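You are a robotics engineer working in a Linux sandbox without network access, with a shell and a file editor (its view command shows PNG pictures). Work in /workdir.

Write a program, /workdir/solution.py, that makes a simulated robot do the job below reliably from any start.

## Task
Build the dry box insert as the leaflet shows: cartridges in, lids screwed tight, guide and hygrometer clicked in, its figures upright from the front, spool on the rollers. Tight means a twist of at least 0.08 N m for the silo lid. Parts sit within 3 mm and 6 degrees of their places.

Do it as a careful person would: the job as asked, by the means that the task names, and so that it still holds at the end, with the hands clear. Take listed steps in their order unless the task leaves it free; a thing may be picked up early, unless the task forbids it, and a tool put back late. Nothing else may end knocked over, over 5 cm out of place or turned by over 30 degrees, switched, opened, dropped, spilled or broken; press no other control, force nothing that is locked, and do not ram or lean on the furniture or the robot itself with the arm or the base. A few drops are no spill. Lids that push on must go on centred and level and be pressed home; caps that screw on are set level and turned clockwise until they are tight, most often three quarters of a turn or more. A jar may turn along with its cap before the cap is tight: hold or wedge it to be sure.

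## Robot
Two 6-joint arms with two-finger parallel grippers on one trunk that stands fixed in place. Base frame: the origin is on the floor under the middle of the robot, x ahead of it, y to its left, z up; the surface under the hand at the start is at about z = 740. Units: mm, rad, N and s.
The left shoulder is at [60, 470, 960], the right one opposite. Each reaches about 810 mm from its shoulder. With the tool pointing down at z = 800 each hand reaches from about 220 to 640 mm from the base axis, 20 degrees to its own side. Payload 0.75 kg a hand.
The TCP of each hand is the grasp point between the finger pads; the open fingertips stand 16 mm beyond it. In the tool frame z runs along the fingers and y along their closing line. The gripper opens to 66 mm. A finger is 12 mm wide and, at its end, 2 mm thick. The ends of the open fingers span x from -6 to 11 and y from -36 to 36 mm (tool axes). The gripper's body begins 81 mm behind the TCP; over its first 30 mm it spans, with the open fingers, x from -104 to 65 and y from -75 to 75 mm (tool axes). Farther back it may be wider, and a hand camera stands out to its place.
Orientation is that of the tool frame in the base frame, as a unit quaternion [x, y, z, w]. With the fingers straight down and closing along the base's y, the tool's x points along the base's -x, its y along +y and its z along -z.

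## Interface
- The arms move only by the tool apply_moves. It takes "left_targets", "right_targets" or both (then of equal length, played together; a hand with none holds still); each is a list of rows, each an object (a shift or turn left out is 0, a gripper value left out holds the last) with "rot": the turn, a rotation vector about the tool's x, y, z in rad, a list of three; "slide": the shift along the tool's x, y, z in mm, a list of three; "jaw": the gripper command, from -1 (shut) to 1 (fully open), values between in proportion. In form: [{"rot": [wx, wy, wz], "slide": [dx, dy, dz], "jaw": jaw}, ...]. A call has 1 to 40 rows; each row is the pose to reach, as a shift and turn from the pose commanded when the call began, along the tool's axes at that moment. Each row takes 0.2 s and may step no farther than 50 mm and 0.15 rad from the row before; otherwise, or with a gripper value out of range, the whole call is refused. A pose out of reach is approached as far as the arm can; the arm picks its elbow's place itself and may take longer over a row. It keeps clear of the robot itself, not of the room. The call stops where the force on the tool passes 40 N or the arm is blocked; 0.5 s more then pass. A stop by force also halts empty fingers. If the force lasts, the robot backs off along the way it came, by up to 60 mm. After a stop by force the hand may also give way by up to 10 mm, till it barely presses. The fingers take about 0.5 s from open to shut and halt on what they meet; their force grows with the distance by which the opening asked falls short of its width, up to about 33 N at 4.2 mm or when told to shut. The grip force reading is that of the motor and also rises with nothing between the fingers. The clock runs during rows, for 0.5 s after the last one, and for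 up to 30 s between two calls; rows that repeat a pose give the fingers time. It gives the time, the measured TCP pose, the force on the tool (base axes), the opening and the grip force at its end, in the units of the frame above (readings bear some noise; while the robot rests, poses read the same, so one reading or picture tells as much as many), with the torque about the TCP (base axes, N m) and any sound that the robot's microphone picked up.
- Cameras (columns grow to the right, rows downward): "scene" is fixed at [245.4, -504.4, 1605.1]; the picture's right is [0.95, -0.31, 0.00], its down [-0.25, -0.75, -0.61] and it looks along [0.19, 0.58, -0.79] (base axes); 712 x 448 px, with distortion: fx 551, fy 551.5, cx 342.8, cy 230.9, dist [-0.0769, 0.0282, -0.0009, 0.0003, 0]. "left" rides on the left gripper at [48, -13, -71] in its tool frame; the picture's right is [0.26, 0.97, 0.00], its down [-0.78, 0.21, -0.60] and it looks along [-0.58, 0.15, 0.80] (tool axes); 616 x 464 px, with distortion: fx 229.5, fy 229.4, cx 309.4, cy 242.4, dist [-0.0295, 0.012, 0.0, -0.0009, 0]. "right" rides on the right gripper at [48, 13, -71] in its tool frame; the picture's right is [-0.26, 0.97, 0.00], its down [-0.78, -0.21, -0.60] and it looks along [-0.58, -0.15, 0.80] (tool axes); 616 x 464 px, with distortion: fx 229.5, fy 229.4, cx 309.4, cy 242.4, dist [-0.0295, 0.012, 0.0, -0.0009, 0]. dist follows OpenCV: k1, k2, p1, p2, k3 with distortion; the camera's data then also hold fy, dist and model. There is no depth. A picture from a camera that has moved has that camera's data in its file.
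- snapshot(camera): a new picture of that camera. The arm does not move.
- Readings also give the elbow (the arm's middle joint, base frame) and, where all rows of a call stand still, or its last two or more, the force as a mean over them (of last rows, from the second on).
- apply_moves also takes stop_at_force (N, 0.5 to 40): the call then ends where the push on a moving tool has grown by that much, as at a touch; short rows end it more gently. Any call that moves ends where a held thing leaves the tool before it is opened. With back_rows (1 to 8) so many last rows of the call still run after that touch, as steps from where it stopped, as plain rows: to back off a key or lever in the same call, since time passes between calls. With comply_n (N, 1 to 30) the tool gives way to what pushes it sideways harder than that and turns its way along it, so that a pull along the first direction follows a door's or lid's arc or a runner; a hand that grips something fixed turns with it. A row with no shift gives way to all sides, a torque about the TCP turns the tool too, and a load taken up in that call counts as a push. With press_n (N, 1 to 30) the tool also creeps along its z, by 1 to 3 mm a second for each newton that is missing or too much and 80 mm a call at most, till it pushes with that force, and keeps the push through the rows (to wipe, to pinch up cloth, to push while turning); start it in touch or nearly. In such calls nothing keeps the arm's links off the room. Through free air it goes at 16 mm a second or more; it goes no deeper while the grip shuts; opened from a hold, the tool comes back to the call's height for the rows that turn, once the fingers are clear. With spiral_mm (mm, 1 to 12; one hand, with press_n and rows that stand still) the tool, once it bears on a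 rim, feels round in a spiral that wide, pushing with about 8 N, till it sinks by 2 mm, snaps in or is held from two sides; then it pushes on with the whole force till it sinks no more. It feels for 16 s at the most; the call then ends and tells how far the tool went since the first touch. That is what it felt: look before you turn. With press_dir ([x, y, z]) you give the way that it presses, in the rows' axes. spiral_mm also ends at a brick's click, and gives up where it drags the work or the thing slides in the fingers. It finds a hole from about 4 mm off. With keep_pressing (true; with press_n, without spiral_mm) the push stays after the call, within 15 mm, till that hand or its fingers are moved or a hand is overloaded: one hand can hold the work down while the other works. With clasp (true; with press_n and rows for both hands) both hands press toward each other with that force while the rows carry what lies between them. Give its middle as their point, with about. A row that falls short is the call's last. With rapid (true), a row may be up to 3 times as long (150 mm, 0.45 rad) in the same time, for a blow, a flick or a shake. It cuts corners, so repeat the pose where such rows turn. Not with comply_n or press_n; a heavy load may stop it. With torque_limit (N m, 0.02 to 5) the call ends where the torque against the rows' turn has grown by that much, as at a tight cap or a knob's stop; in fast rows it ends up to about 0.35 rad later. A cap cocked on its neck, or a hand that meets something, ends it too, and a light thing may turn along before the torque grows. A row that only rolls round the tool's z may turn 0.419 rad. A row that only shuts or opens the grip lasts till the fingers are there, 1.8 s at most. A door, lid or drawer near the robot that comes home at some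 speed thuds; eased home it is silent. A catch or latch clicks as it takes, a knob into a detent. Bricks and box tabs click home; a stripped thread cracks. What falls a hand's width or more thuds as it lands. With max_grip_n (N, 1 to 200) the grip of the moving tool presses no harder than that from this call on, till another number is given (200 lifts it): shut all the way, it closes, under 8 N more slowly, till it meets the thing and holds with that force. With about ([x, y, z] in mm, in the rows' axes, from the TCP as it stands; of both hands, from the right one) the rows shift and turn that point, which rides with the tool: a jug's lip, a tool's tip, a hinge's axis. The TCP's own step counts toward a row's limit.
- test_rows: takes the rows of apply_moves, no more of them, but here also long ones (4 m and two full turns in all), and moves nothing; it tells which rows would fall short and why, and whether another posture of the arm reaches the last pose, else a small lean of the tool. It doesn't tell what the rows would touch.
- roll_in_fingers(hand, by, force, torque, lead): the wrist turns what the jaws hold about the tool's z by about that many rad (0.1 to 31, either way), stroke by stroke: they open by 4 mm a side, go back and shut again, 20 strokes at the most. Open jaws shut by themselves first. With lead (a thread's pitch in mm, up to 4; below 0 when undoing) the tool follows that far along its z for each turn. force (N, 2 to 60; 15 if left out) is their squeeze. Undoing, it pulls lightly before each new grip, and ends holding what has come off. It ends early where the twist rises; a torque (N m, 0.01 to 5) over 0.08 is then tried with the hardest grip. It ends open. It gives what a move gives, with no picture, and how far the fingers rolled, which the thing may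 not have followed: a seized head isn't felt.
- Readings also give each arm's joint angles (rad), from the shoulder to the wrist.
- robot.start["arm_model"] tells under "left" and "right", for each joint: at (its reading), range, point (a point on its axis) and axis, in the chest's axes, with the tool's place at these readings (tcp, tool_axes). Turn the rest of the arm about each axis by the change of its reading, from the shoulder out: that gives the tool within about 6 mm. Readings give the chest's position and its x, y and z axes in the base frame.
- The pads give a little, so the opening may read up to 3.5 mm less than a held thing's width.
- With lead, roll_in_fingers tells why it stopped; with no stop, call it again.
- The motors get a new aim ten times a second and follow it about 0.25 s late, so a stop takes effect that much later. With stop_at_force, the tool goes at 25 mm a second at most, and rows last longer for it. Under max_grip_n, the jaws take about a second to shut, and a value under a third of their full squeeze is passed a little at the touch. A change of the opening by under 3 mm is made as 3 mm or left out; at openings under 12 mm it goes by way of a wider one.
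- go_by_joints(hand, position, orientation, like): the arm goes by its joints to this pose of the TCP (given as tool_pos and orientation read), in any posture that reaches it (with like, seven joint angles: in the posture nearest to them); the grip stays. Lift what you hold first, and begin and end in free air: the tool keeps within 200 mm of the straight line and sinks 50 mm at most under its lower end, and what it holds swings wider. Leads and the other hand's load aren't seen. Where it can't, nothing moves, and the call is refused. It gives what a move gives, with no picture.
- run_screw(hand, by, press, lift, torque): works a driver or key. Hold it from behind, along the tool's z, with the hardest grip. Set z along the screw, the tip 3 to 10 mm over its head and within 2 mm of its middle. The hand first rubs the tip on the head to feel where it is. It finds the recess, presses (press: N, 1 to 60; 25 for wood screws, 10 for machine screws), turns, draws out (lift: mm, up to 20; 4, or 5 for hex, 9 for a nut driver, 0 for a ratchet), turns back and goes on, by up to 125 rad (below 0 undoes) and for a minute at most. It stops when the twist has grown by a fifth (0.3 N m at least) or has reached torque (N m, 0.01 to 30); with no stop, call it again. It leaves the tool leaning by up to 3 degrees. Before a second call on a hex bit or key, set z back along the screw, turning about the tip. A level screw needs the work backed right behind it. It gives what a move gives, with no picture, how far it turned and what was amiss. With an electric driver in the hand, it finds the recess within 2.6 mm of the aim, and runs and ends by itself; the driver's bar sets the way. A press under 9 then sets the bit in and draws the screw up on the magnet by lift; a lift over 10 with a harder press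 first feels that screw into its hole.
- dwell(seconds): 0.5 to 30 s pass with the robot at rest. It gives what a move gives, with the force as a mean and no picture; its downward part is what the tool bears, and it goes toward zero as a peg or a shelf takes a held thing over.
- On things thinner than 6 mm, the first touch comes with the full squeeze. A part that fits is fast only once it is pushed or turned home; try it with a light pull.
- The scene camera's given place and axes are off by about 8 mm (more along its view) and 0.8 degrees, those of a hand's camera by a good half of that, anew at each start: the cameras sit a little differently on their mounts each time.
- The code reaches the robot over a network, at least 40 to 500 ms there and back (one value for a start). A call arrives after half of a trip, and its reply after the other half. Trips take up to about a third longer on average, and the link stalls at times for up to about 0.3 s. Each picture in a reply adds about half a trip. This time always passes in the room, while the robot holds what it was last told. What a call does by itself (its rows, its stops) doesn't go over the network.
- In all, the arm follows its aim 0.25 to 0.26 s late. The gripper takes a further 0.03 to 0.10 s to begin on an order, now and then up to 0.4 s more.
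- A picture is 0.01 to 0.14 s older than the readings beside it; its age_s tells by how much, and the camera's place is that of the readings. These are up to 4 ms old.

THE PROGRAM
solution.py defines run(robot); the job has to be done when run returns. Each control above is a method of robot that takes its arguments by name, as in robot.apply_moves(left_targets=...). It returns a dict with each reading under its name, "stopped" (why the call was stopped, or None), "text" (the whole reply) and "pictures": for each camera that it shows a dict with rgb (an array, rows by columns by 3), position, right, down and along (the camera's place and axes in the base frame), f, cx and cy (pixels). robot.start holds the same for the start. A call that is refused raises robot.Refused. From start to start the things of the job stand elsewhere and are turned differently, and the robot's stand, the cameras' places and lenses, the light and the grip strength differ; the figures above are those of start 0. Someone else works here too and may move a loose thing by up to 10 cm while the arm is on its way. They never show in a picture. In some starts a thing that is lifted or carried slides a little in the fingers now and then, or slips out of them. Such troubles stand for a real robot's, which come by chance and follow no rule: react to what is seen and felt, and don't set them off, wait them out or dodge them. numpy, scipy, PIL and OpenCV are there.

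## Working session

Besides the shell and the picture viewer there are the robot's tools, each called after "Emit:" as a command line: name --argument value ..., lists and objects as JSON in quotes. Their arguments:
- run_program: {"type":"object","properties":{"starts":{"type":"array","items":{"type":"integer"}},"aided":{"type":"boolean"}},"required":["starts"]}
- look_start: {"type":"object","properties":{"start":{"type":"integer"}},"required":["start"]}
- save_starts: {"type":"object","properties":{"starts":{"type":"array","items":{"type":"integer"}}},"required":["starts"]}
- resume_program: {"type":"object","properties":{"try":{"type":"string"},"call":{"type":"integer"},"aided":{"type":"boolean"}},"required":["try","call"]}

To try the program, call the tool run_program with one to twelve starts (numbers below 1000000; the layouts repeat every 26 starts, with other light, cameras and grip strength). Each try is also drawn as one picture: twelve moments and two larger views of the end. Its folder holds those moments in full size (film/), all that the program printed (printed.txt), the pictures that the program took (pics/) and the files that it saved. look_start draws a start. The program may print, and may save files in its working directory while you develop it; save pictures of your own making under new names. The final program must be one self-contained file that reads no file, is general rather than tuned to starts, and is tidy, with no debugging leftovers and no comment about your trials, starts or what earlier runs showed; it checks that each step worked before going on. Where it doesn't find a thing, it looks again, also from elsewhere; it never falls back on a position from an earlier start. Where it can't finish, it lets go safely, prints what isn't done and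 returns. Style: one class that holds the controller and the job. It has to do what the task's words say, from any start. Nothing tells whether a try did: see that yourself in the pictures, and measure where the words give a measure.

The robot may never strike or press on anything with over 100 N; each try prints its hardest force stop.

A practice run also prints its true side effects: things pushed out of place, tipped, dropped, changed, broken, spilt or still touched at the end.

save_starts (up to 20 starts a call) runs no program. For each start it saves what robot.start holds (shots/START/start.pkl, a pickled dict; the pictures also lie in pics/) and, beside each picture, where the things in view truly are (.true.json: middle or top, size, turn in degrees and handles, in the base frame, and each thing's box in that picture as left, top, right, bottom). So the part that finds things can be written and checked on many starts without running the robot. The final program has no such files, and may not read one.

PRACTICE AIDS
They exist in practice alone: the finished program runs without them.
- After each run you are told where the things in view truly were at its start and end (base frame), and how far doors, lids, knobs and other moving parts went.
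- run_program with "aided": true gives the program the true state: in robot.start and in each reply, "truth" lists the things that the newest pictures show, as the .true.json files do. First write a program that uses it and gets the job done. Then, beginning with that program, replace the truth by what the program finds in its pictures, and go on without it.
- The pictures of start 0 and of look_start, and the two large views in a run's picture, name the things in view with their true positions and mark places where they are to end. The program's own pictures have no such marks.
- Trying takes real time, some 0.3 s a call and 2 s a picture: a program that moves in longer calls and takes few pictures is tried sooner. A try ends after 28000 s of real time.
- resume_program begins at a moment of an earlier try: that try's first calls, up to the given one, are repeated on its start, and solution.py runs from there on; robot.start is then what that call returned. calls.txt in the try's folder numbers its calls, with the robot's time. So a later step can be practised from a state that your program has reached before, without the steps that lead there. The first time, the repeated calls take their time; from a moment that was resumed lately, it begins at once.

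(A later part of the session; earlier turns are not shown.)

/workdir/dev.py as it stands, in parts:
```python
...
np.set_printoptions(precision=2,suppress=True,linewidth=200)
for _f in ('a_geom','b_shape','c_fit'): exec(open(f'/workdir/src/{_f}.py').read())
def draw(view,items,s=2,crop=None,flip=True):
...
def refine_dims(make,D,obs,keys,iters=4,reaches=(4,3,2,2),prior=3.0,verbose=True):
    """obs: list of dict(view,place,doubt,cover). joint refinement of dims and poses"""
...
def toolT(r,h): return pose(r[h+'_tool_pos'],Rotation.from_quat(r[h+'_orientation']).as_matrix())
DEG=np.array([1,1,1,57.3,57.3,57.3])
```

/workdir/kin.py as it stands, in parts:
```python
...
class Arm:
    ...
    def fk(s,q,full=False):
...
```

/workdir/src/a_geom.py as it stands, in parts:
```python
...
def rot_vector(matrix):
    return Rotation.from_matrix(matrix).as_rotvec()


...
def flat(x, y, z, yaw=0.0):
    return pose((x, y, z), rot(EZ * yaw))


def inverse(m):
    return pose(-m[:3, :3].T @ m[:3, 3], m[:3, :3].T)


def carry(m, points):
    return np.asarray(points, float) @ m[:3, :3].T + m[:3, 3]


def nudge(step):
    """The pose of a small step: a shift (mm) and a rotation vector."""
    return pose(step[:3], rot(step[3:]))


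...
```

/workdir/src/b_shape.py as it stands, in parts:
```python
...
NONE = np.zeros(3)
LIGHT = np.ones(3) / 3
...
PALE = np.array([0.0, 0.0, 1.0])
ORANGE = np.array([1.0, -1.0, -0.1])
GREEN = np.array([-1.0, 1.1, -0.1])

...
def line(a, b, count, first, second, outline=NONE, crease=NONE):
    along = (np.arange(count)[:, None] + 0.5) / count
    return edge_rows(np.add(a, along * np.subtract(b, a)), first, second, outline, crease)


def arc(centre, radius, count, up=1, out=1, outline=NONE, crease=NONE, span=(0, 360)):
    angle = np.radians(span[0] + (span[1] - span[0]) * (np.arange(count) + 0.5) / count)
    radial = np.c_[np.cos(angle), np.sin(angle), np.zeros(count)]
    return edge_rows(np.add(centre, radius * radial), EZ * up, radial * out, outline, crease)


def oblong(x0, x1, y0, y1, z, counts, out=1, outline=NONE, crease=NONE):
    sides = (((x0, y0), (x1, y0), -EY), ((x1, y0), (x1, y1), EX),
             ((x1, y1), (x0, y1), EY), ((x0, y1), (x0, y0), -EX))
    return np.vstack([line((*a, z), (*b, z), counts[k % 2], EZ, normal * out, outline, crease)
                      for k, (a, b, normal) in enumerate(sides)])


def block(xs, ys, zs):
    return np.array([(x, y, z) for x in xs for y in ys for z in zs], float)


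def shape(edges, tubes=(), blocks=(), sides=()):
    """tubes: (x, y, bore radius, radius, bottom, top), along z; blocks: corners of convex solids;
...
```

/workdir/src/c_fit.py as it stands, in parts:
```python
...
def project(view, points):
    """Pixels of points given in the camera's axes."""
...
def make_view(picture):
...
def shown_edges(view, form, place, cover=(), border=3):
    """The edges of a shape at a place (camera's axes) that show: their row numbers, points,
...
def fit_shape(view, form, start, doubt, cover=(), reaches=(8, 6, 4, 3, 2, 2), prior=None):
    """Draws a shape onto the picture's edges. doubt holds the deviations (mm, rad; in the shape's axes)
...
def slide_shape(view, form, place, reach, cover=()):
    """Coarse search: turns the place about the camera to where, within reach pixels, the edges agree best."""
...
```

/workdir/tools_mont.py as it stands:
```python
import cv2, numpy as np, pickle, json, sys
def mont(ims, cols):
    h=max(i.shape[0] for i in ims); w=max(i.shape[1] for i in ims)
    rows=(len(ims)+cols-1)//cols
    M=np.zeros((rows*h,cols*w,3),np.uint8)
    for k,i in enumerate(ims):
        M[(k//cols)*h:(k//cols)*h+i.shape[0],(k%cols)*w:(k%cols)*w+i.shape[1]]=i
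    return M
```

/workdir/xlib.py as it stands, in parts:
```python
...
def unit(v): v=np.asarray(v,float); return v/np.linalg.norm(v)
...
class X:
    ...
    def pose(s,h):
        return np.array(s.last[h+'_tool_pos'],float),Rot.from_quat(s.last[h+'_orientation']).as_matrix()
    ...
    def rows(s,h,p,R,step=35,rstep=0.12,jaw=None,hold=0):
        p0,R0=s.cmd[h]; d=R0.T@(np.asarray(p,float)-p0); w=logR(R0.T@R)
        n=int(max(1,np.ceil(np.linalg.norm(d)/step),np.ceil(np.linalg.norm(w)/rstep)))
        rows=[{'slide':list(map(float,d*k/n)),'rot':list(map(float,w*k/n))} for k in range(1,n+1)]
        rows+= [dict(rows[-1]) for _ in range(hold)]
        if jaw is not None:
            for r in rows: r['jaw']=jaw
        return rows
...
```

```bash
cd /workdir
cat > src/d_parts.py <<'E'

# ---------------------------------------------------------------- the parts, in mm
# The chassis has its origin on the table between the silos, the guide's socket toward -x and its
# front toward -y. Round parts have their axis along z.

SILO_X, SILO_TOP, PLATE_TOP = 99.0, 44.0, 4.0
RING_Y, RING_TOP = -68.0, 12.0
SOCKET_X, SOCKET_TOP = -146.0, 17.0
POCKET_X, POCKET_TOP = 40.0, 27.1


def chassis_shape():
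    edges, tubes = [], []
    blocks = [block((-157, 120), (-42, 42), (0, PLATE_TOP)), block((-28, 28), (-94, 0), (0, PLATE_TOP))]
    straights = [((-149, 41.9), (112, 41.9), EY, 70), ((-149, -41.9), (-58, -41.9), -EY, 26),
                 ((58, -41.9), (112, -41.9), -EY, 16), ((-160, -31), (-160, 31), -EX, 20),
                 ((123, -31), (123, 31), EX, 20), ((-28, -48), (-28, -87), -EX, 12),
                 ((28, -48), (28, -87), EX, 12), ((-19, -96), (19, -96), -EY, 12)]
    corners = [(112.2, 31.1, 10.8, 0), (-149.2, 31.1, 10.8, 90), (-149.2, -31.1, 10.8, 180),
               (112.2, -31.1, 10.8, 270), (-19.3, -87.3, 8.7, 180), (19.3, -87.3, 8.7, 270)]
    for z, up, outline, crease in ((4.3, 1, BLUISH, LIGHT), (0, -1, -LIGHT, NONE)):
        edges += [line((*a, z), (*b, z), n, EZ * up, out, outline, crease) for a, b, out, n in straights]
        edges += [arc((x, y, z), r, 5, up, 1, outline, crease, (a, a + 90)) for x, y, r, a in corners]
    for side in (-1, 1):
        rim = (side * SILO_X, 0, 43.8)
        edges += [arc(rim, 15.35, 48, 1, -1, LIGHT, LIGHT), arc(rim, 18.5, 48, 1, 1, PALE, LIGHT)]
        tubes.append((side * SILO_X, 0, 15.35, 19.5, 0, 43.8))
        for end in (-1, 1):
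            walls = [((-16, 16), (38.9, 41), (12, 1)), ((-16, -13.7), (29.2, 38.9), (1, 3)),
                     ((13.7, 16), (29.2, 38.9), (1, 3))]
            for xs, ys, counts in walls:
                xs, ys = np.add(xs, side * POCKET_X), sorted(np.multiply(ys, end))
                edges.append(oblong(*xs, *ys, POCKET_TOP, counts, 1, LIGHT, LIGHT))
                blocks.append(block(xs, ys, (0, POCKET_TOP)))
        blocks += [block((SOCKET_X + side * 6.3, SOCKET_X + side * 9.4), (-13.4, 13.4), (0, 15.4)),
                   block((SOCKET_X - 9.4, SOCKET_X + 9.4), (side * 10.3, side * 13.4), (0, 15.4))]
    edges += [arc((0, RING_Y, RING_TOP), 22.24, 60, 1, -1, LIGHT, LIGHT),
              arc((0, RING_Y, RING_TOP), 24.44, 60, 1, 1, LIGHT, LIGHT),
              oblong(SOCKET_X - 9.4, SOCKET_X + 9.4, -13.4, 13.4, SOCKET_TOP, (7, 10), 1, LIGHT, LIGHT),
              oblong(SOCKET_X - 6.3, SOCKET_X + 6.3, -10.3, 10.3, 15.4, (6, 9), -1, LIGHT, LIGHT)]
    tubes.append((0, RING_Y, 22.2, 24.4, 0, RING_TOP))
    return shape(edges, tubes, blocks)


def fingers_shape(opening):
    """Both fingers, in the tool's axes."""
    edges, blocks = [], []
    for side in (-1, 1):
        corners = np.array([(-0.94, -0.58, 16), (8.44, -0.48, 16), (8.44, 1.63, 16), (-21, 4.89, -40),
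                            (15.95, 16.37, -20), (19, 3, -20), (-27, 7, -60), (-20, 45, -60),
                            (30, 7, -50), (27, 45, -45), (21, 22, -22)])
        p = (corners + (0, opening / 2, 0)) * (1, side, 1)
        for a, b, count, faces in ((p[0], p[3], 40, (-side * EY, -EX)), (p[0], p[1], 8, (-side * EY, EZ)),
                                   (p[2], 0.2 * p[2] + 0.8 * p[4], 32, (EX, side * EY + EZ))):
            along = unit(b - a)
            edges.append(line(a, b, count, *[unit(n - along * (along @ n)) for n in faces], -LIGHT, -LIGHT))
        blocks.append(p)
    return shape(edges), shape([np.zeros((0, 15))], blocks=blocks)

E
sed -i "s/('a_geom','b_shape','c_fit')/('a_geom','b_shape','c_fit','d_parts')/" dev.py
cat >> dev.py <<'E'
def mount_of(pic,r,h):
    v=make_view(pic); C=inverse(v['given'])@toolT(r,h); form=fingers_shape(r[h+'_opening'])[0]
    C1,sc=slide_shape(v,form,C,36); f=fit_shape(v,form,C1,[4,4,4,.008,.008,.008],reaches=(24,20,16,12,8,6,4,3,2,2),prior=C)
    return inverse(f['place']),f['share']
def hand_view(l,mount):
    v=make_view(l['pic']); h=l['cam']; v['cover']=[(fingers_shape(l['read'][h+'_opening'])[1],inverse(mount),1.5)]
    v['tool']=toolT(l['read'],h); v['cam']=v['tool']@mount; return v
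def true_pose(t,z=None):
    return flat(*t['centre'][:2],740 if z is None else z,np.radians(t['yaw']))
E
cat > an_err.py <<'E'
from dev import *
import kin
form=chassis_shape(); out={}
for st,run in((13,'005'),(7,'006'),(9,'006')):
    L=pickle.load(open(f'runs/{run}_start{st}/log.pkl','rb')); S=pickle.load(open(f'shots/{st}/start.pkl','rb'))
    W=true_pose([t for t in L[0]['snap']['truth'] if 'chassis' in t['name']][0] if st==13 else json.load(open(f'shots/{st}/pics/000_scene.true.json'))['things'][0])@pose((18.5,27,0))
    for h in('left','right'):
        ls=[l for l in L if l['cam']==h and l['tag'] in('ch','chn')]
        if not ls: continue
        ms=[mount_of(l['pic'],l['read'],h) for l in ls]; G=np.array([gap(ms[0][0],m) for m,s in ms]); mount=ms[0][0]@nudge(np.median(G,0))
        print(st,h,'mount sd',(G*DEG).std(0),'tcp sd',np.std([inverse(m)[:3,3] for m,s in ms],0),min(s for m,s in ms))
        rec=[]
        for l in ls:
            v=hand_view(l,mount); C0=inverse(v['cam'])@W; best=None
            for dz in(0,-12,12):
              for yaw in(0,-.05,.05):
                C,sc=slide_shape(v,form,C0@flat(0,0,dz,yaw),40)
                f=fit_shape(v,form,C,[20,20,20,.1,.1,.1],reaches=(10,8,8,6,6,4,4,3,2,2))
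                if best is None or f['count']>best['count']: best=f
                if best['share']>.7: break
              if best['share']>.7: break
            true=W@inverse(best['place'])@inverse(mount); q=np.array(l['read'][h+'_joint angles'])[kin.J]
            e=np.r_[true[:3,3]-v['tool'][:3,3],rot_vector(true[:3,:3]@v['tool'][:3,:3].T)]
            if st!=13: print('   %.2f'%best['share'],q,e*DEG)
            if best['share']>.6: rec.append((q,v['tool'],true))
        out[st,h]=(rec,S['arm_model'][h],mount)
pickle.dump(out,open('err.pkl','wb'))
E
python3 an_err.py
```

```text
13 left mount sd [0.05 0.06 0.04 0.03 0.03 0.02] tcp sd [0.02 0.02 0.03] 0.81875
7 left mount sd [0.03 0.02 0.02 0.02 0.02 0.01] tcp sd [0.01 0.01 0.02] 0.88125
   0.57 [ 1.09  0.17  2.26 -0.7   0.28  0.98] [ 6.15  7.71  0.09 -0.75  1.79  4.29]
   0.61 [ 0.84  0.41  1.78  0.22  0.44 -0.36] [ 3.14  3.89  1.44 -1.32  2.88  3.04]
   0.69 [ 0.56  0.84  0.94  0.52  1.46 -1.8 ] [ 3.43  1.4   6.38 -1.27  2.79  1.57]
   0.72 [ 0.75  0.38  1.92  0.65  0.53 -1.17] [ 4.3   1.95  4.16 -1.24  2.96  2.81]
   0.75 [ 0.75  0.72  1.1   0.24  1.18 -1.03] [ 1.07  2.29  4.16 -1.19  2.79  2.4 ]
   0.71 [ 0.77  0.89  0.88  0.18  1.18 -0.77] [ 0.65  2.42  3.24 -1.21  2.88  2.22]
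   0.76 [ 0.75  0.74  1.06  0.26  1.34 -1.54] [ 1.17  1.9   4.68 -1.05  2.71  2.2 ]
   0.75 [ 1.17  0.79  0.88 -0.26  1.45  1.52] [-0.92  4.29 -0.15 -0.73  2.31  2.57]
   0.71 [ 0.97  0.52  1.39 -0.07  0.99  0.26] [-0.02  3.91  1.06 -1.17  2.55  2.77]
   0.71 [ 1.09  0.65  1.13 -0.22  1.2   0.94] [-0.71  4.62  0.18 -1.03  2.48  2.62]
   0.77 [ 1.02  0.57  1.29 -0.01  1.3   0.15] [-0.71  3.46  2.41 -0.69  2.44  2.78]
   0.70 [ 1.04  0.58  1.24 -0.01  1.33  0.95] [-0.59  3.48  2.32 -0.68  2.5   2.64]
7 right mount sd [0.06 0.05 0.03 0.03 0.03 0.02] tcp sd [0.02 0.02 0.03] 0.86875
   0.79 [ 0.49  0.64  1.4   0.59  1.01 -1.55] [-2.88 -2.49  0.81 -0.44  0.43  0.01]
   0.75 [ 0.56  0.66  1.31  0.57  1.17 -1.68] [-1.94 -2.43  0.86 -0.66  0.37  0.1 ]
   0.77 [ 1.24  0.88  0.92 -0.26  1.26  1.32] [ 0.57  0.28  2.64 -0.56 -0.13 -0.73]
   0.78 [ 0.81  0.55  1.61  0.63  0.78 -1.41] [-1.92  0.25  0.86 -0.59  0.47  0.52]
   0.80 [ 0.92  0.54  1.53  0.15  0.86 -0.56] [-0.87 -0.07  1.6  -0.93  0.44 -0.26]
   0.73 [ 1.13  0.9   0.73 -0.01  1.51  0.59] [-0.06 -0.51  2.21 -0.72 -0.02 -0.52]
   0.81 [ 0.88  0.59  1.32  0.17  1.04 -0.68] [-0.92 -1.08  1.03 -0.9   0.26 -0.22]
   0.79 [ 0.89  0.67  1.27  0.22  1.04 -0.97] [-1.08 -0.89  0.97 -0.78  0.18 -0.21]
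   0.79 [ 1.02  0.86  0.83 -0.    1.45 -1.32] [ 0.3  -1.44  2.23 -0.85  0.03 -0.48]
   0.81 [ 0.87  0.85  0.87  0.    1.45 -0.74] [-0.68 -1.7   2.06 -0.88  0.29 -0.53]
   0.70 [ 1.02  0.84  0.74 -0.    1.58  0.48] [-0.31 -0.99  2.2  -0.65  0.02 -0.6 ]
   0.82 [ 0.92  0.59  1.41  0.17  0.95 -0.67] [-0.95 -0.77  1.06 -0.85  0.18 -0.36]
9 left mount sd [0.04 0.04 0.05 0.02 0.02 0.02] tcp sd [0.02 0.02 0.05] 0.88125
   0.67 [ 0.92  0.27  2.09 -0.32  0.28  0.46] [-3.3  -0.51  0.41  0.83 -1.08 -1.5 ]
   0.69 [ 1.06  0.41  1.79 -0.04  0.42  0.07] [-2.12  0.62 -0.32  0.76 -1.27 -1.26]
   0.67 [ 0.6   0.83  0.97  0.54  1.41 -1.77] [ 0.2   2.22 -2.23  1.64 -1.02 -0.31]
   0.68 [ 0.77  0.38  1.92  0.65  0.52 -1.14] [-3.16  2.11 -1.3   1.31 -1.14 -0.98]
   0.70 [ 0.9   0.66  1.21  0.21  1.1  -0.9 ] [ 0.42  1.76 -1.19  1.1  -1.39 -0.47]
   0.63 [ 1.    0.83  0.99  0.14  1.09 -0.54] [ 0.95  1.4  -1.35  0.87 -1.47 -0.39]
   0.72 [ 0.76  0.73  1.09  0.27  1.33 -1.53] [ 0.77  2.05 -1.17  1.37 -1.23 -0.35]
   0.73 [ 1.24  0.85  0.76 -0.26  1.52  1.57] [ 1.56 -1.57  0.89  0.74 -1.67 -0.33]
   0.74 [ 1.13  0.52  1.4  -0.12  1.    0.43] [-0.27 -0.38 -0.1   0.86 -1.53 -0.59]
   0.73 [ 1.24  0.69  1.07 -0.24  1.25  1.09] [ 1.01 -1.61  0.9   0.68 -1.51 -0.5 ]
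   0.68 [ 0.95  0.57  1.28 -0.    1.3   0.08] [ 0.86  0.3   0.54  1.13 -1.3  -0.69]
   0.74 [0.98 0.62 1.17 0.   1.36 0.89] [ 0.88 -0.5   0.37  1.06 -1.5  -0.54]
9 right mount sd [1.26 0.82 3.71 0.26 0.2  0.42] tcp sd [0.93 1.23 3.73] 0.7375
   0.73 [ 0.49  0.3   1.99  0.72  0.81 -1.75] [-4.11 -3.12 -3.99 -2.89  1.4   2.4 ]
   0.71 [ 0.58  0.54  1.53  0.6   1.08 -1.74] [-1.93 -3.85 -4.86 -4.09  0.78  1.8 ]
   0.65 [ 0.81  0.57  1.24  0.    1.33 -1.29] [ 4.92 -3.56 -0.4  -3.47 -1.64 -0.27]
   0.77 [ 1.13  0.94  0.8  -0.24  1.3   1.19] [ 3.85 -1.28  1.75 -2.62 -3.18 -0.82]
   0.75 [ 0.74  0.7   1.33  0.57  0.92 -1.36] [-2.91 -2.38 -6.57 -3.48  0.09  1.47]
   0.71 [ 0.92  0.56  1.48  0.15  0.88 -0.55] [ 1.08 -3.56 -2.93 -3.12 -1.25  0.88]
   0.75 [ 0.81  0.55  1.42  0.19  1.   -0.77] [ 1.47 -3.21 -3.12 -3.36 -1.04  0.69]
   0.76 [ 0.83  0.7   1.21  0.23  1.08 -1.01] [ 1.11 -3.45 -3.86 -3.65 -1.02  0.45]
   0.73 [ 0.92  0.62  1.29  0.    1.25 -0.69] [ 5.1  -4.16 -0.24 -3.35 -2.18  0.23]
   0.75 [0.99 0.72 0.94 0.   1.49 0.45] [ 4.53 -3.12  0.04 -3.45 -2.58 -0.87]
   0.79 [ 0.87  0.61  1.37  0.18  0.98 -0.71] [ 1.2  -3.42 -3.24 -3.31 -1.23  0.62]
   0.71 [ 0.85  0.41  1.51  0.    1.24 -0.19] [ 4.7  -3.87 -0.82 -3.69 -2.15  0.18]
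```

```bash
cd /workdir; cat > an_err2.py <<'E'
from dev import *
import kin
out=pickle.load(open('err.pkl','rb'))
def basis(A,q,which):
    p,R,Jc,P,Ax=A.fk(q,True); cols=[];sd=[]
    if 'q' in which: cols+=list(Jc.T); sd+=[.05]*6
    if 'g' in which:
        # gravity moment of unit masses at elbow, wrist, tool centre
        for j,pts in((1,[(P[2],.6),(P[4],.6),(p-R[:,2]*110,.9)]),(2,[(P[4],.6),(p-R[:,2]*110,.9)]),(3,[(p-R[:,2]*110,.9)]),(4,[(p-R[:,2]*110,.9)])):
            tau=sum(m*9.81*np.cross((x-P[j])/1000,-EZ)@Ax[j] for x,m in pts); cols.append(Jc[:,j]*tau); sd.append(.01)
    if 'w' in which:
        for k in range(3): cols.append(np.r_[np.eye(3)[k],0,0,0]); sd.append(3)
        cols.append(np.r_[np.cross(EZ,p-[400,0,0]),EZ]); sd.append(.006)
    if 't' in which:
        for k in range(3): cols.append(np.r_[R[:,k],0,0,0]); sd.append(1)
        for k in range(2): cols.append(np.r_[0,0,0,R[:,k]]); sd.append(.005)
    if 'b' in which:
        for k in range(2): cols.append(np.r_[np.cross(np.eye(3)[k],p-P[1]),np.eye(3)[k]]); sd.append(.02)
    if 'r' in which:
        for k in range(3): cols.append(np.r_[0,0,0,np.eye(3)[k]]); sd.append(.03)
    if 'a' in which:
        for k in range(6): cols.append(np.r_[0,0,0,Ax[k]]); sd.append(.03)
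    return np.array(cols).T,np.array(sd)
for key,(rec,am,mount) in out.items():
    A=kin.Arm(am,np.array([0,0,960.])); print(key,len(rec))
    for which in('q','qw','qwt','qgwt','qgwtb','qgwta'):
        B=[];E=[]
        for q,tool,true in rec:
            b,sd=basis(A,q,which); B.append(b); E.append(np.r_[true[:3,3]-tool[:3,3],rot_vector(true[:3,:3]@tool[:3,:3].T)])
        w=np.tile([2,2,2,400,400,400],len(rec)); B=np.vstack(B);E=np.concatenate(E)
        x=np.linalg.solve((B*w[:,None]).T@(B*w[:,None])+np.diag(1/sd**2),(B*w[:,None]).T@(E*w))
        r=(E-B@x).reshape(-1,6)*DEG; print('  ',which.ljust(6),np.sqrt((r**2).mean(0)),np.round(np.where(sd<.5,x*1000,x),0) if which in('qw','qgwt') else '')
E
python3 an_err2.py
```

```text
(13, 'left') 19
   q      [0.47 0.4  0.3  0.09 0.11 0.09] 
   qw     [0.3  0.36 0.19 0.09 0.11 0.09] [-18.   1.  -6.  63.   6. -15.  -0.   3.   2.  -3.]
   qwt    [0.18 0.13 0.2  0.07 0.06 0.09] 
   qgwt   [0.18 0.14 0.18 0.08 0.06 0.09] [-19.  -5.   1.  62.   6. -17.   0.  -1.   0.  -2.  -0.   2.   1.  -2.   0.  -0.  -0.   2.  -1.]
   qgwtb  [0.17 0.16 0.17 0.07 0.06 0.09] 
   qgwta  [0.14 0.14 0.17 0.08 0.06 0.09] 
(7, 'left') 11
   q      [1.   0.57 0.3  0.22 0.25 0.15] 
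   qw     [0.53 0.41 0.23 0.1  0.1  0.1 ] [-11.   5.  -9.  44.  17.  32.   2.   3.   2.  -8.]
   qwt    [0.27 0.19 0.24 0.09 0.06 0.08] 
   qgwt   [0.25 0.18 0.22 0.1  0.06 0.08] [-12.  -1.  -7.  43.  19.  31.   0.   0.   1.   1.   3.   2.   1.  -7.   1.  -0.  -1.   2.  -1.]
   qgwtb  [0.26 0.18 0.19 0.1  0.06 0.08] 
   qgwta  [0.25 0.18 0.21 0.09 0.06 0.08] 
(7, 'right') 12
   q      [0.39 1.16 0.3  0.13 0.18 0.11] 
   qw     [0.27 0.6  0.45 0.13 0.11 0.13] [ -3.   7. -10.  -8.  15.   1.  -2.   1.   3.  -6.]
   qwt    [0.17 0.29 0.29 0.08 0.08 0.11] 
   qgwt   [0.2  0.22 0.24 0.05 0.06 0.11] [ -4.  17. -11.  -8.  17.  -0.  -1.  -1.   5.   4.  -3.   1.   2.  -7.   0.   0.  -1.  -2.   1.]
   qgwtb  [0.19 0.22 0.19 0.06 0.07 0.11] 
   qgwta  [0.19 0.2  0.19 0.06 0.07 0.11] 
(9, 'left') 12
   q      [0.66 1.04 0.6  0.22 0.13 0.12] 
   qw     [0.65 0.63 0.59 0.08 0.09 0.08] [  5.   1.  10. -31. -11.  -1.  -1.  -1.   3.   4.]
   qwt    [0.27 0.37 0.51 0.08 0.09 0.08] 
   qgwt   [0.26 0.38 0.5  0.08 0.09 0.08] [  6.   1.   5. -30.  -9.   1.  -0.   2.   4.   3.   0.  -2.   2.   3.   1.  -0.  -1.  -2.  -0.]
   qgwtb  [0.22 0.29 0.22 0.05 0.06 0.09] 
   qgwta  [0.25 0.23 0.25 0.05 0.07 0.08] 
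(9, 'right') 12
   q      [0.55 1.17 0.53 0.23 0.27 0.16] 
   qw     [0.48 0.57 0.48 0.15 0.15 0.09] [ 20.   9.  -2. -69.  18.  48.   4.   1.   4.   7.]
   qwt    [0.4  0.35 0.55 0.1  0.08 0.08] 
   qgwt   [0.41 0.34 0.55 0.1  0.08 0.07] [ 20.  13.  -1. -69.  20.  48.  -0.  -0.   4.  -1.   5.   2.   3.   7.   0.   0.  -1.   2.  -4.]
   qgwtb  [0.31 0.25 0.46 0.09 0.08 0.07] 
   qgwta  [0.25 0.24 0.48 0.09 0.07 0.06] 
```

```bash
cd /workdir
python3 -c "
from dev import *
L=pickle.load(open('runs/005_start13/log.pkl','rb'))
def crop(i,x,y,r=60,s=3.5):
    im=cv2.rotate(L[i]['pic']['rgb'][...,::-1],cv2.ROTATE_180); im=cv2.copyMakeBorder(im,r,r,r,r,0)
    c=im[y:y+2*r,x:x+2*r].astype(np.float32); c=(255*np.clip(c/np.percentile(c,99),0,1)**.7).astype(np.uint8)
    return cv2.resize(c,(420,420),interpolation=cv2.INTER_CUBIC)
ims=[crop(34,328,312),crop(32,108,295),crop(32,320,280),crop(34,460,230),crop(10,295,140,40),crop(14,560,420),crop(30,310,280,45),crop(19,375,135,95)]
cv2.imwrite('v/a.png',mont(ims,4))
"

```

```text
(no output)
```

View /workdir/v/a.png

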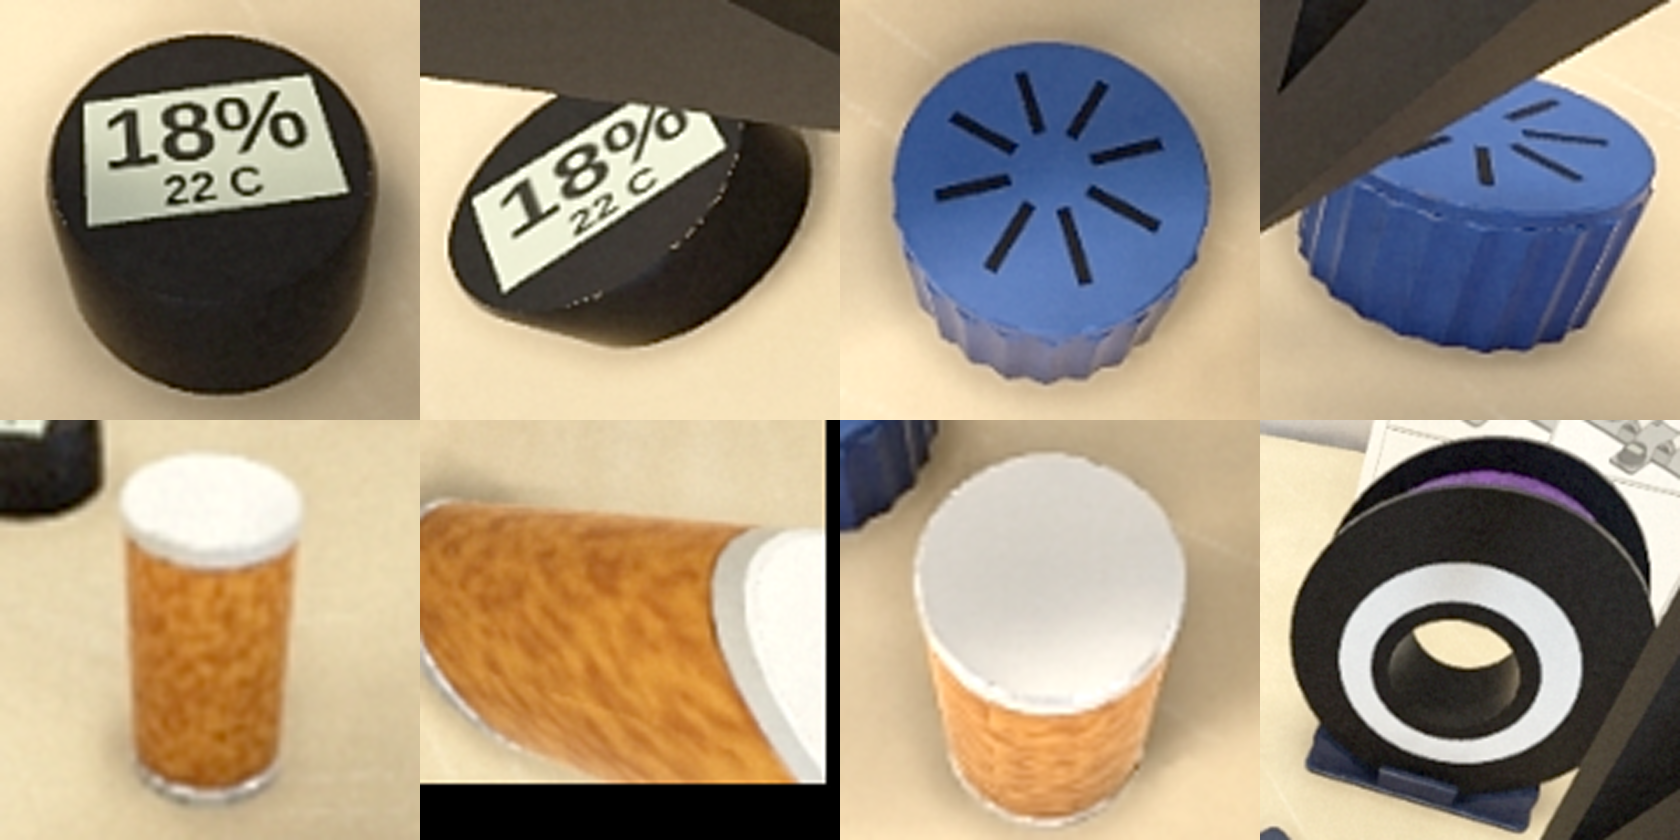

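```bash
cd /workdir; python3 - <<'E'
s=open('src/b_shape.py').read()
s=s.replace('''def block(xs''','''def turned(rows, place):
    axes = place[:3, :3].T
    return np.hstack([carry(place, rows[:, :3]), rows[:, 3:6] @ axes, rows[:, 6:9] @ axes, rows[:, 9:]])


def block(xs''')
s=s.replace("GREEN = np","BLUE = np.array([-0.8, -0.2, 1.0])\nPURPLE = np.array([0.4, -1.0, 0.6])\nGREEN = np")
open('src/b_shape.py','w').write(s)
E
cat > m_parts.py <<'E'
from dev import *
import kin
O=lambda D:type('o',(),D)
def cart(D):
    g=O(D)
    return shape([arc((0,0,g.h),g.rc,48,1,1,PALE,NONE),arc((0,0,g.hc),g.rc2,48,-1,1,-ORANGE),arc((0,0,g.hb),g.rb,48,-1,1,ORANGE)],
        [(0,0,0,g.rb-.5,g.hb,g.hc),(0,0,0,g.rc,g.hc,g.h)],sides=[(0,0,g.r,g.hb+1,g.hc-1,20,ORANGE)])
def lid(D):
    g=O(D)
    return shape([arc((0,0,g.h),g.rt,72,1,1,BLUE,LIGHT*.5),arc((0,0,0),g.rb,72,-1,1,BLUE)],[(0,0,0,g.rt,0,g.h)],sides=[(0,0,g.r,1,g.h-2,12,BLUE)])
def hyg(D):
    g=O(D)
    return shape([arc((0,0,g.h),g.rt,60,1,1,-LIGHT),arc((0,0,0),g.rb,60,-1,1,-LIGHT),oblong(-g.w,g.w,g.y0,g.y1,g.hd,(20,12),1,LIGHT,LIGHT)],[(0,0,0,20.2,0,19.6)],sides=[(0,0,g.r,1,g.h-1,10,-LIGHT)])
def roller(D):
    g=O(D); E=[];S=[(0,0,g.r,-g.f0+1,g.f0-1,24,PALE)];T=[(0,0,0,g.r,-g.f0,g.f0)]
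    for s in(-1,1):
        E+=[arc((0,0,s*g.f1),g.rf,48,s,1,PALE,-LIGHT*0),arc((0,0,s*g.f0),g.rf,48,-s,1,PALE)]
        E+=[arc((0,0,s*g.e),g.ri,24,s,1,-LIGHT,-LIGHT),arc((0,0,s*g.e),g.rb,36,s,1,LIGHT,NONE)]
        T+=[(0,0,0,g.rf,*sorted((s*g.f0,s*g.f1))),(0,0,0,11,*sorted((s*g.f1,s*(g.e-.2))))]; S.append((0,0,g.rf,*sorted((s*g.f0,s*g.f1)),2,PALE))
    return shape(E,T,sides=S)
def spool(D):
    g=O(D);E=[];T=[(0,0,g.rh,g.rp-1,-g.w,g.w)]
    for s in(-1,1):
        E+=[arc((0,0,s*g.w),g.r,120,s,1,-LIGHT),arc((0,0,s*g.wi),g.r,120,-s,1,-LIGHT),arc((0,0,s*g.wl),g.r1,72,s,1,LIGHT,LIGHT),arc((0,0,s*g.wl),g.r0,60,s,-1,LIGHT,LIGHT),arc((0,0,s*(g.wi-.5)),g.rp,90,s,1,PURPLE,PURPLE)]
        T.append((0,0,g.rh,g.r,*sorted((s*g.w,s*g.wi))))
    return shape(E,T,sides=[(0,0,g.rp,-g.wi,g.wi,12,PURPLE)])
def guide(D):
    g=O(D);E=[]; zc=g.h-g.w
    for s in(-1,1):
        face=pose((s*g.t,0,zc),np.array([[0,0,s],[s,0,0],[0,1,0]],float))
        E.append(turned(arc((0,0,0),g.w,16,1,1,GREEN,NONE,(0,180)),face))
        E.append(turned(arc((0,g.zn-zc,g.tn-g.t),g.rn,18,1,1,ORANGE*.5,ORANGE*.5),face))
        for u in(-1,1): E.append(line((s*g.t,u*g.w,22),(s*g.t,u*g.w,zc),24,s*EX,u*EY,GREEN))
    an=np.radians(np.arange(0,181,20)); pts=[]
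    for a in an:
        p=np.array([0,g.w*np.cos(a),zc+g.w*np.sin(a)]); n=[np.array([0,np.cos(a+d),np.sin(a+d)]) for d in(-.175,.175)]
        E.append(line(p-EX*g.t,p+EX*g.t,6,*n,GREEN)); pts+=[p-EX*g.t,p+EX*g.t]
    return shape(E,blocks=[np.vstack([pts,block((-g.t,g.t),(-g.w,g.w),(0,))])])
from an_err2 import basis
L=pickle.load(open('runs/005_start13/log.pkl','rb')); out=pickle.load(open('err.pkl','rb')); rec,am,mount=out[13,'left']; A=kin.Arm(am,np.array([0,0,960.]))
B=np.vstack([basis(A,q,'qt')[0] for q,_,_ in rec]); sd=basis(A,rec[0][0],'qt')[1]; E=np.concatenate([np.r_[t[:3,3]-m[:3,3],rot_vector(t[:3,:3]@m[:3,:3].T)] for q,m,t in rec]); w=np.tile([2,2,2,400,400,400],len(rec))
x=np.linalg.solve((B*w[:,None]).T@(B*w[:,None])+np.diag(1/sd**2),(B*w[:,None]).T@(E*w))
mr=mount_of(L[31]['pic'],L[31]['read'],'right')[0]; V={}
for i,l in enumerate(L[:35]):
    v=hand_view(l,mount if l['cam']=='left' else mr); V[i]=v
    if l['cam']=='left':
        e=basis(A,np.array(l['read']['left_joint angles'])[kin.J],'qt')[0]@x; v['cam']=pose(v['tool'][:3,3]+e[:3],rot(e[3:])@v['tool'][:3,:3])@mount
TR=L[1]['snap']['truth'] if 0 else json.load(open('shots/13/pics/000_scene.true.json'))['things']
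def tr(n): return [t for t in TR if n in t['name']]
lying=lambda t,a:pose(t['centre'],rot(EZ*np.radians(t['yaw']))@a)
jobs={'cart':(cart,dict(h=54,rc=15,hc=49,rc2=15,hb=3,rb=14,r=14.5),[true_pose(t) for t in tr('cartridge')],[1,7,8,9,10,13,14,30,31,32],['h']),
'lid':(lid,dict(h=27,rt=22.5,rb=23,r=23.2),[true_pose(t) for t in tr('lid')],[6,7,8,9,10,30,31,32,33,34],[]),
'hyg':(hyg,dict(h=19.7,rt=20.3,rb=20.3,r=20.5,w=16,y0=-9,y1=9,hd=20),[true_pose(t) for t in tr('hygro')],[0,5,6,7,8,10,31,32,33,34],['r']),
'roller':(roller,dict(r=12,f0=24,f1=27,rf=15,e=36,ri=8,rb=11),[lying(t,rot(EY*np.pi/2)) for t in tr('roller')[:2]],[1,3,14,15,19,20,21,22,23,24,25,26,28,29],[]),
'spool':(spool,dict(r=70,w=22,wi=19.5,wl=22.3,r1=46,r0=32,rp=60,rh=26),[lying(t,rot(EX*np.pi/2)) for t in tr('sample')],[2,19,22,23,25,26,27,28,29],['rh']),
'guide':(guide,dict(h=82,w=10,t=6,zn=71,tn=8,rn=4.6),[true_pose(t,744) for t in tr('guide')],[3,19,20,21,22,23,24,25,26,29],['h'])}
ims=[]
for name in sys.argv[1:]:
    make,D,Ws,ids,fixed=jobs[name]; obs=[]; form=make(D)
    for i in ids:
        for W in Ws:
            v=V[i]; C0=inverse(v['cam'])@W
            if C0[2,3]<20 or len(shown_edges(v,form,C0)[0])<50 or C0[2,3]>330: continue
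            left=i<30; db=[1.5,1.5,1.5,.01,.01,.015] if left else [8,8,8,.05,.05,.05]
            if name=='roller': db=[1.5,1.5,1.5,.03,.03,.015]
            C,sc=slide_shape(v,form,C0,6 if left else 30); f=fit_shape(v,form,C,db,prior=C0)
            if f['share']>.35: obs.append(dict(view=v,place=f['place'],prior=C0,doubt=db,i=i))
    print(name); D=refine_dims(make,D,obs,[k for k in D if k not in fixed],8,(4,4,3,3,2),verbose=False); form=make(D)
    print(' ; '.join('%d %.2f %s'%(o['i'],fit_shape(o['view'],form,o['place'],o['doubt'],reaches=(2,))['share'],np.round(gap(o['prior'],o['place'])[:3],1)) for o in obs))
    obs.sort(key=lambda o:o['place'][2,3])
    for o in obs[:4:2]:
        c=carry(o['place'],form['edges'][:,:3].mean(0)); px=project(o['view'],c); r=int((85 if name=='spool' else 42)*230/c[2])
        ims.append(cv2.resize(draw(o['view'],[(form,o['place'])],3,(*px,r)),(400,400),interpolation=cv2.INTER_AREA))
cv2.imwrite('v/a.png',mont(ims,4))
E
sed -i 's/^for key,(rec,am,mount) in out.items():/for key,(rec,am,mount) in (out.items() if __name__=="__main__" else ()):/' an_err2.py; python3 m_parts.py cart lid hyg roller spool guide
```

```text
cart
rc=14.51(0.12) hc=49.79(0.25) rc2=14.05(0.28) hb=4.70(0.24) rb=14.25(0.15) r=14.35(0.06)
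1 0.96 [-0.4  0.   0.6] ; 7 1.00 [ 0.1 -0.1  0.5] ; 7 0.98 [ 0.3 -0.5  0.2] ; 8 0.98 [-0.  -0.2  0.7] ; 8 0.98 [ 0.8 -0.8 -0.1] ; 9 0.96 [-0.8 -0.1  0.3] ; 10 0.98 [-0.5 -0.5 -0. ] ; 14 0.98 [-0.5  0.5  0.6] ; 30 0.88 [ 0.1 -0.7  1.9] ; 31 0.89 [3.6 2.8 1.2] ; 32 0.95 [3.8 2.8 0.8]
lid
h=26.22(0.19) rt=22.33(0.13) rb=22.57(0.19) r=22.83(0.12)
7 0.94 [ 0.8 -0.2  1. ] ; 7 0.95 [-0.2 -1.1  1. ] ; 8 0.93 [ 0.7 -0.5  1.2] ; 30 0.97 [-8.7 -6.3 -0.1] ; 30 0.93 [-4.8 -0.6  1.3] ; 31 0.97 [-5.2 -4.6  1. ] ; 31 0.85 [-0.1 -0.5  1.1] ; 32 0.96 [-5.1 -4.6  1.2] ; 32 0.81 [-0.  -0.4  1.7] ; 33 0.92 [-2.4  4.2  2.6] ; 34 0.93 [-2.4  4.5  2.1]
hyg
h=19.70(3.00) rt=20.30(3.00) rb=20.24(0.18) w=16.00(3.00) y0=-9.00(3.00) y1=9.00(3.00) hd=20.00(3.00)
0 0.99 [1.5 0.  0.8] ; 5 0.94 [ 1.4 -0.3  0.2] ; 6 0.97 [ 1.2 -1.   0.9] ; 7 0.98 [ 1.3 -0.8  0.8] ; 8 0.98 [ 1.5 -0.8  1. ] ; 10 0.96 [ 1.1 -0.8  0.3] ; 31 0.89 [-3.6 -4.9 -0.1] ; 33 0.80 [ 4.2  1.7 -2.3] ; 34 0.75 [ 4.3  1.9 -1.4]
roller
r=11.15(0.03) f0=25.46(0.09) f1=27.90(0.07) rf=15.08(0.05) e=35.97(0.08) ri=8.08(0.10) rb=10.72(0.11)
1 0.67 [0.3 1.4 4.9] ; 1 0.79 [-0.5  0.1 -0.1] ; 3 0.74 [-0.8  0.1 -0.5] ; 3 0.76 [-0.9 -0.2 -0.3] ; 14 0.74 [-0.9  0.5 -0.2] ; 15 0.94 [-1.3  0.6  0.7] ; 15 0.87 [-1.2  0.5  0.4] ; 19 0.82 [-0.1 -1.5 -1. ] ; 19 0.79 [ 0.2 -1.5 -1.2] ; 20 0.80 [ 0.4 -1.1 -1.1] ; 20 0.79 [ 0.3 -1.3 -1.5] ; 21 0.83 [-0.4 -1.1 -1.1] ; 22 0.81 [-0.2 -1.6 -0.8] ; 22 0.78 [ 0.1 -1.8 -0.9] ; 23 0.84 [ 0.3 -1.9 -0.9] ; 23 0.80 [ 0.3 -2.  -1.4] ; 24 0.80 [-0.  -2.2 -1.4] ; 25 0.78 [ 0.4 -2.2 -0.8] ; 25 0.80 [ 0.3 -2.3 -1.2] ; 26 0.82 [-0.3 -1.4 -1.4] ; 28 0.78 [-0.1 -1.5 -1.3] ; 28 0.75 [-0.4 -1.3 -1.5] ; 29 0.75 [-1.  -1.2 -1.3] ; 29 0.80 [-1.1 -1.  -1.3]
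spool
r=70.09(0.17) w=22.15(0.08) wi=19.24(0.08) wl=22.31(0.08) r1=47.56(0.12) r0=33.75(0.10) rp=60.28(0.15)
2 0.90 [-0.6  0.2 -1.3] ; 19 0.83 [1.2 0.3 0.5] ; 22 0.89 [1.4 0.5 0.5] ; 23 0.80 [1.7 0.2 0.5] ; 25 0.87 [1.8 0.6 1. ] ; 26 0.85 [1.1 0.1 0.7] ; 27 0.90 [ 0.9 -0.   0.3] ; 28 0.83 [ 1.  -0.1  0.8] ; 29 0.90 [ 0.5 -0.5  0.7]
guide
w=9.75(0.08) t=5.94(0.13) zn=71.75(0.32) tn=6.48(0.21) rn=5.00(0.10)
3 1.00 [-1.   0.  -0.7] ; 19 0.94 [ 1.8 -0.2 -0.6] ; 20 0.98 [ 0.8 -0.4 -1.5] ; 21 1.00 [-0.1 -0.2 -0.8] ; 23 0.91 [ 2.5 -1.1  0.7] ; 24 0.93 [ 3.1 -0.3  0.6] ; 25 0.87 [ 1.1 -0.1 -0.9] ; 26 0.86 [ 1.8 -0.4 -0.5] ; 29 0.68 [ 1.2 -0.5  0. ]
```

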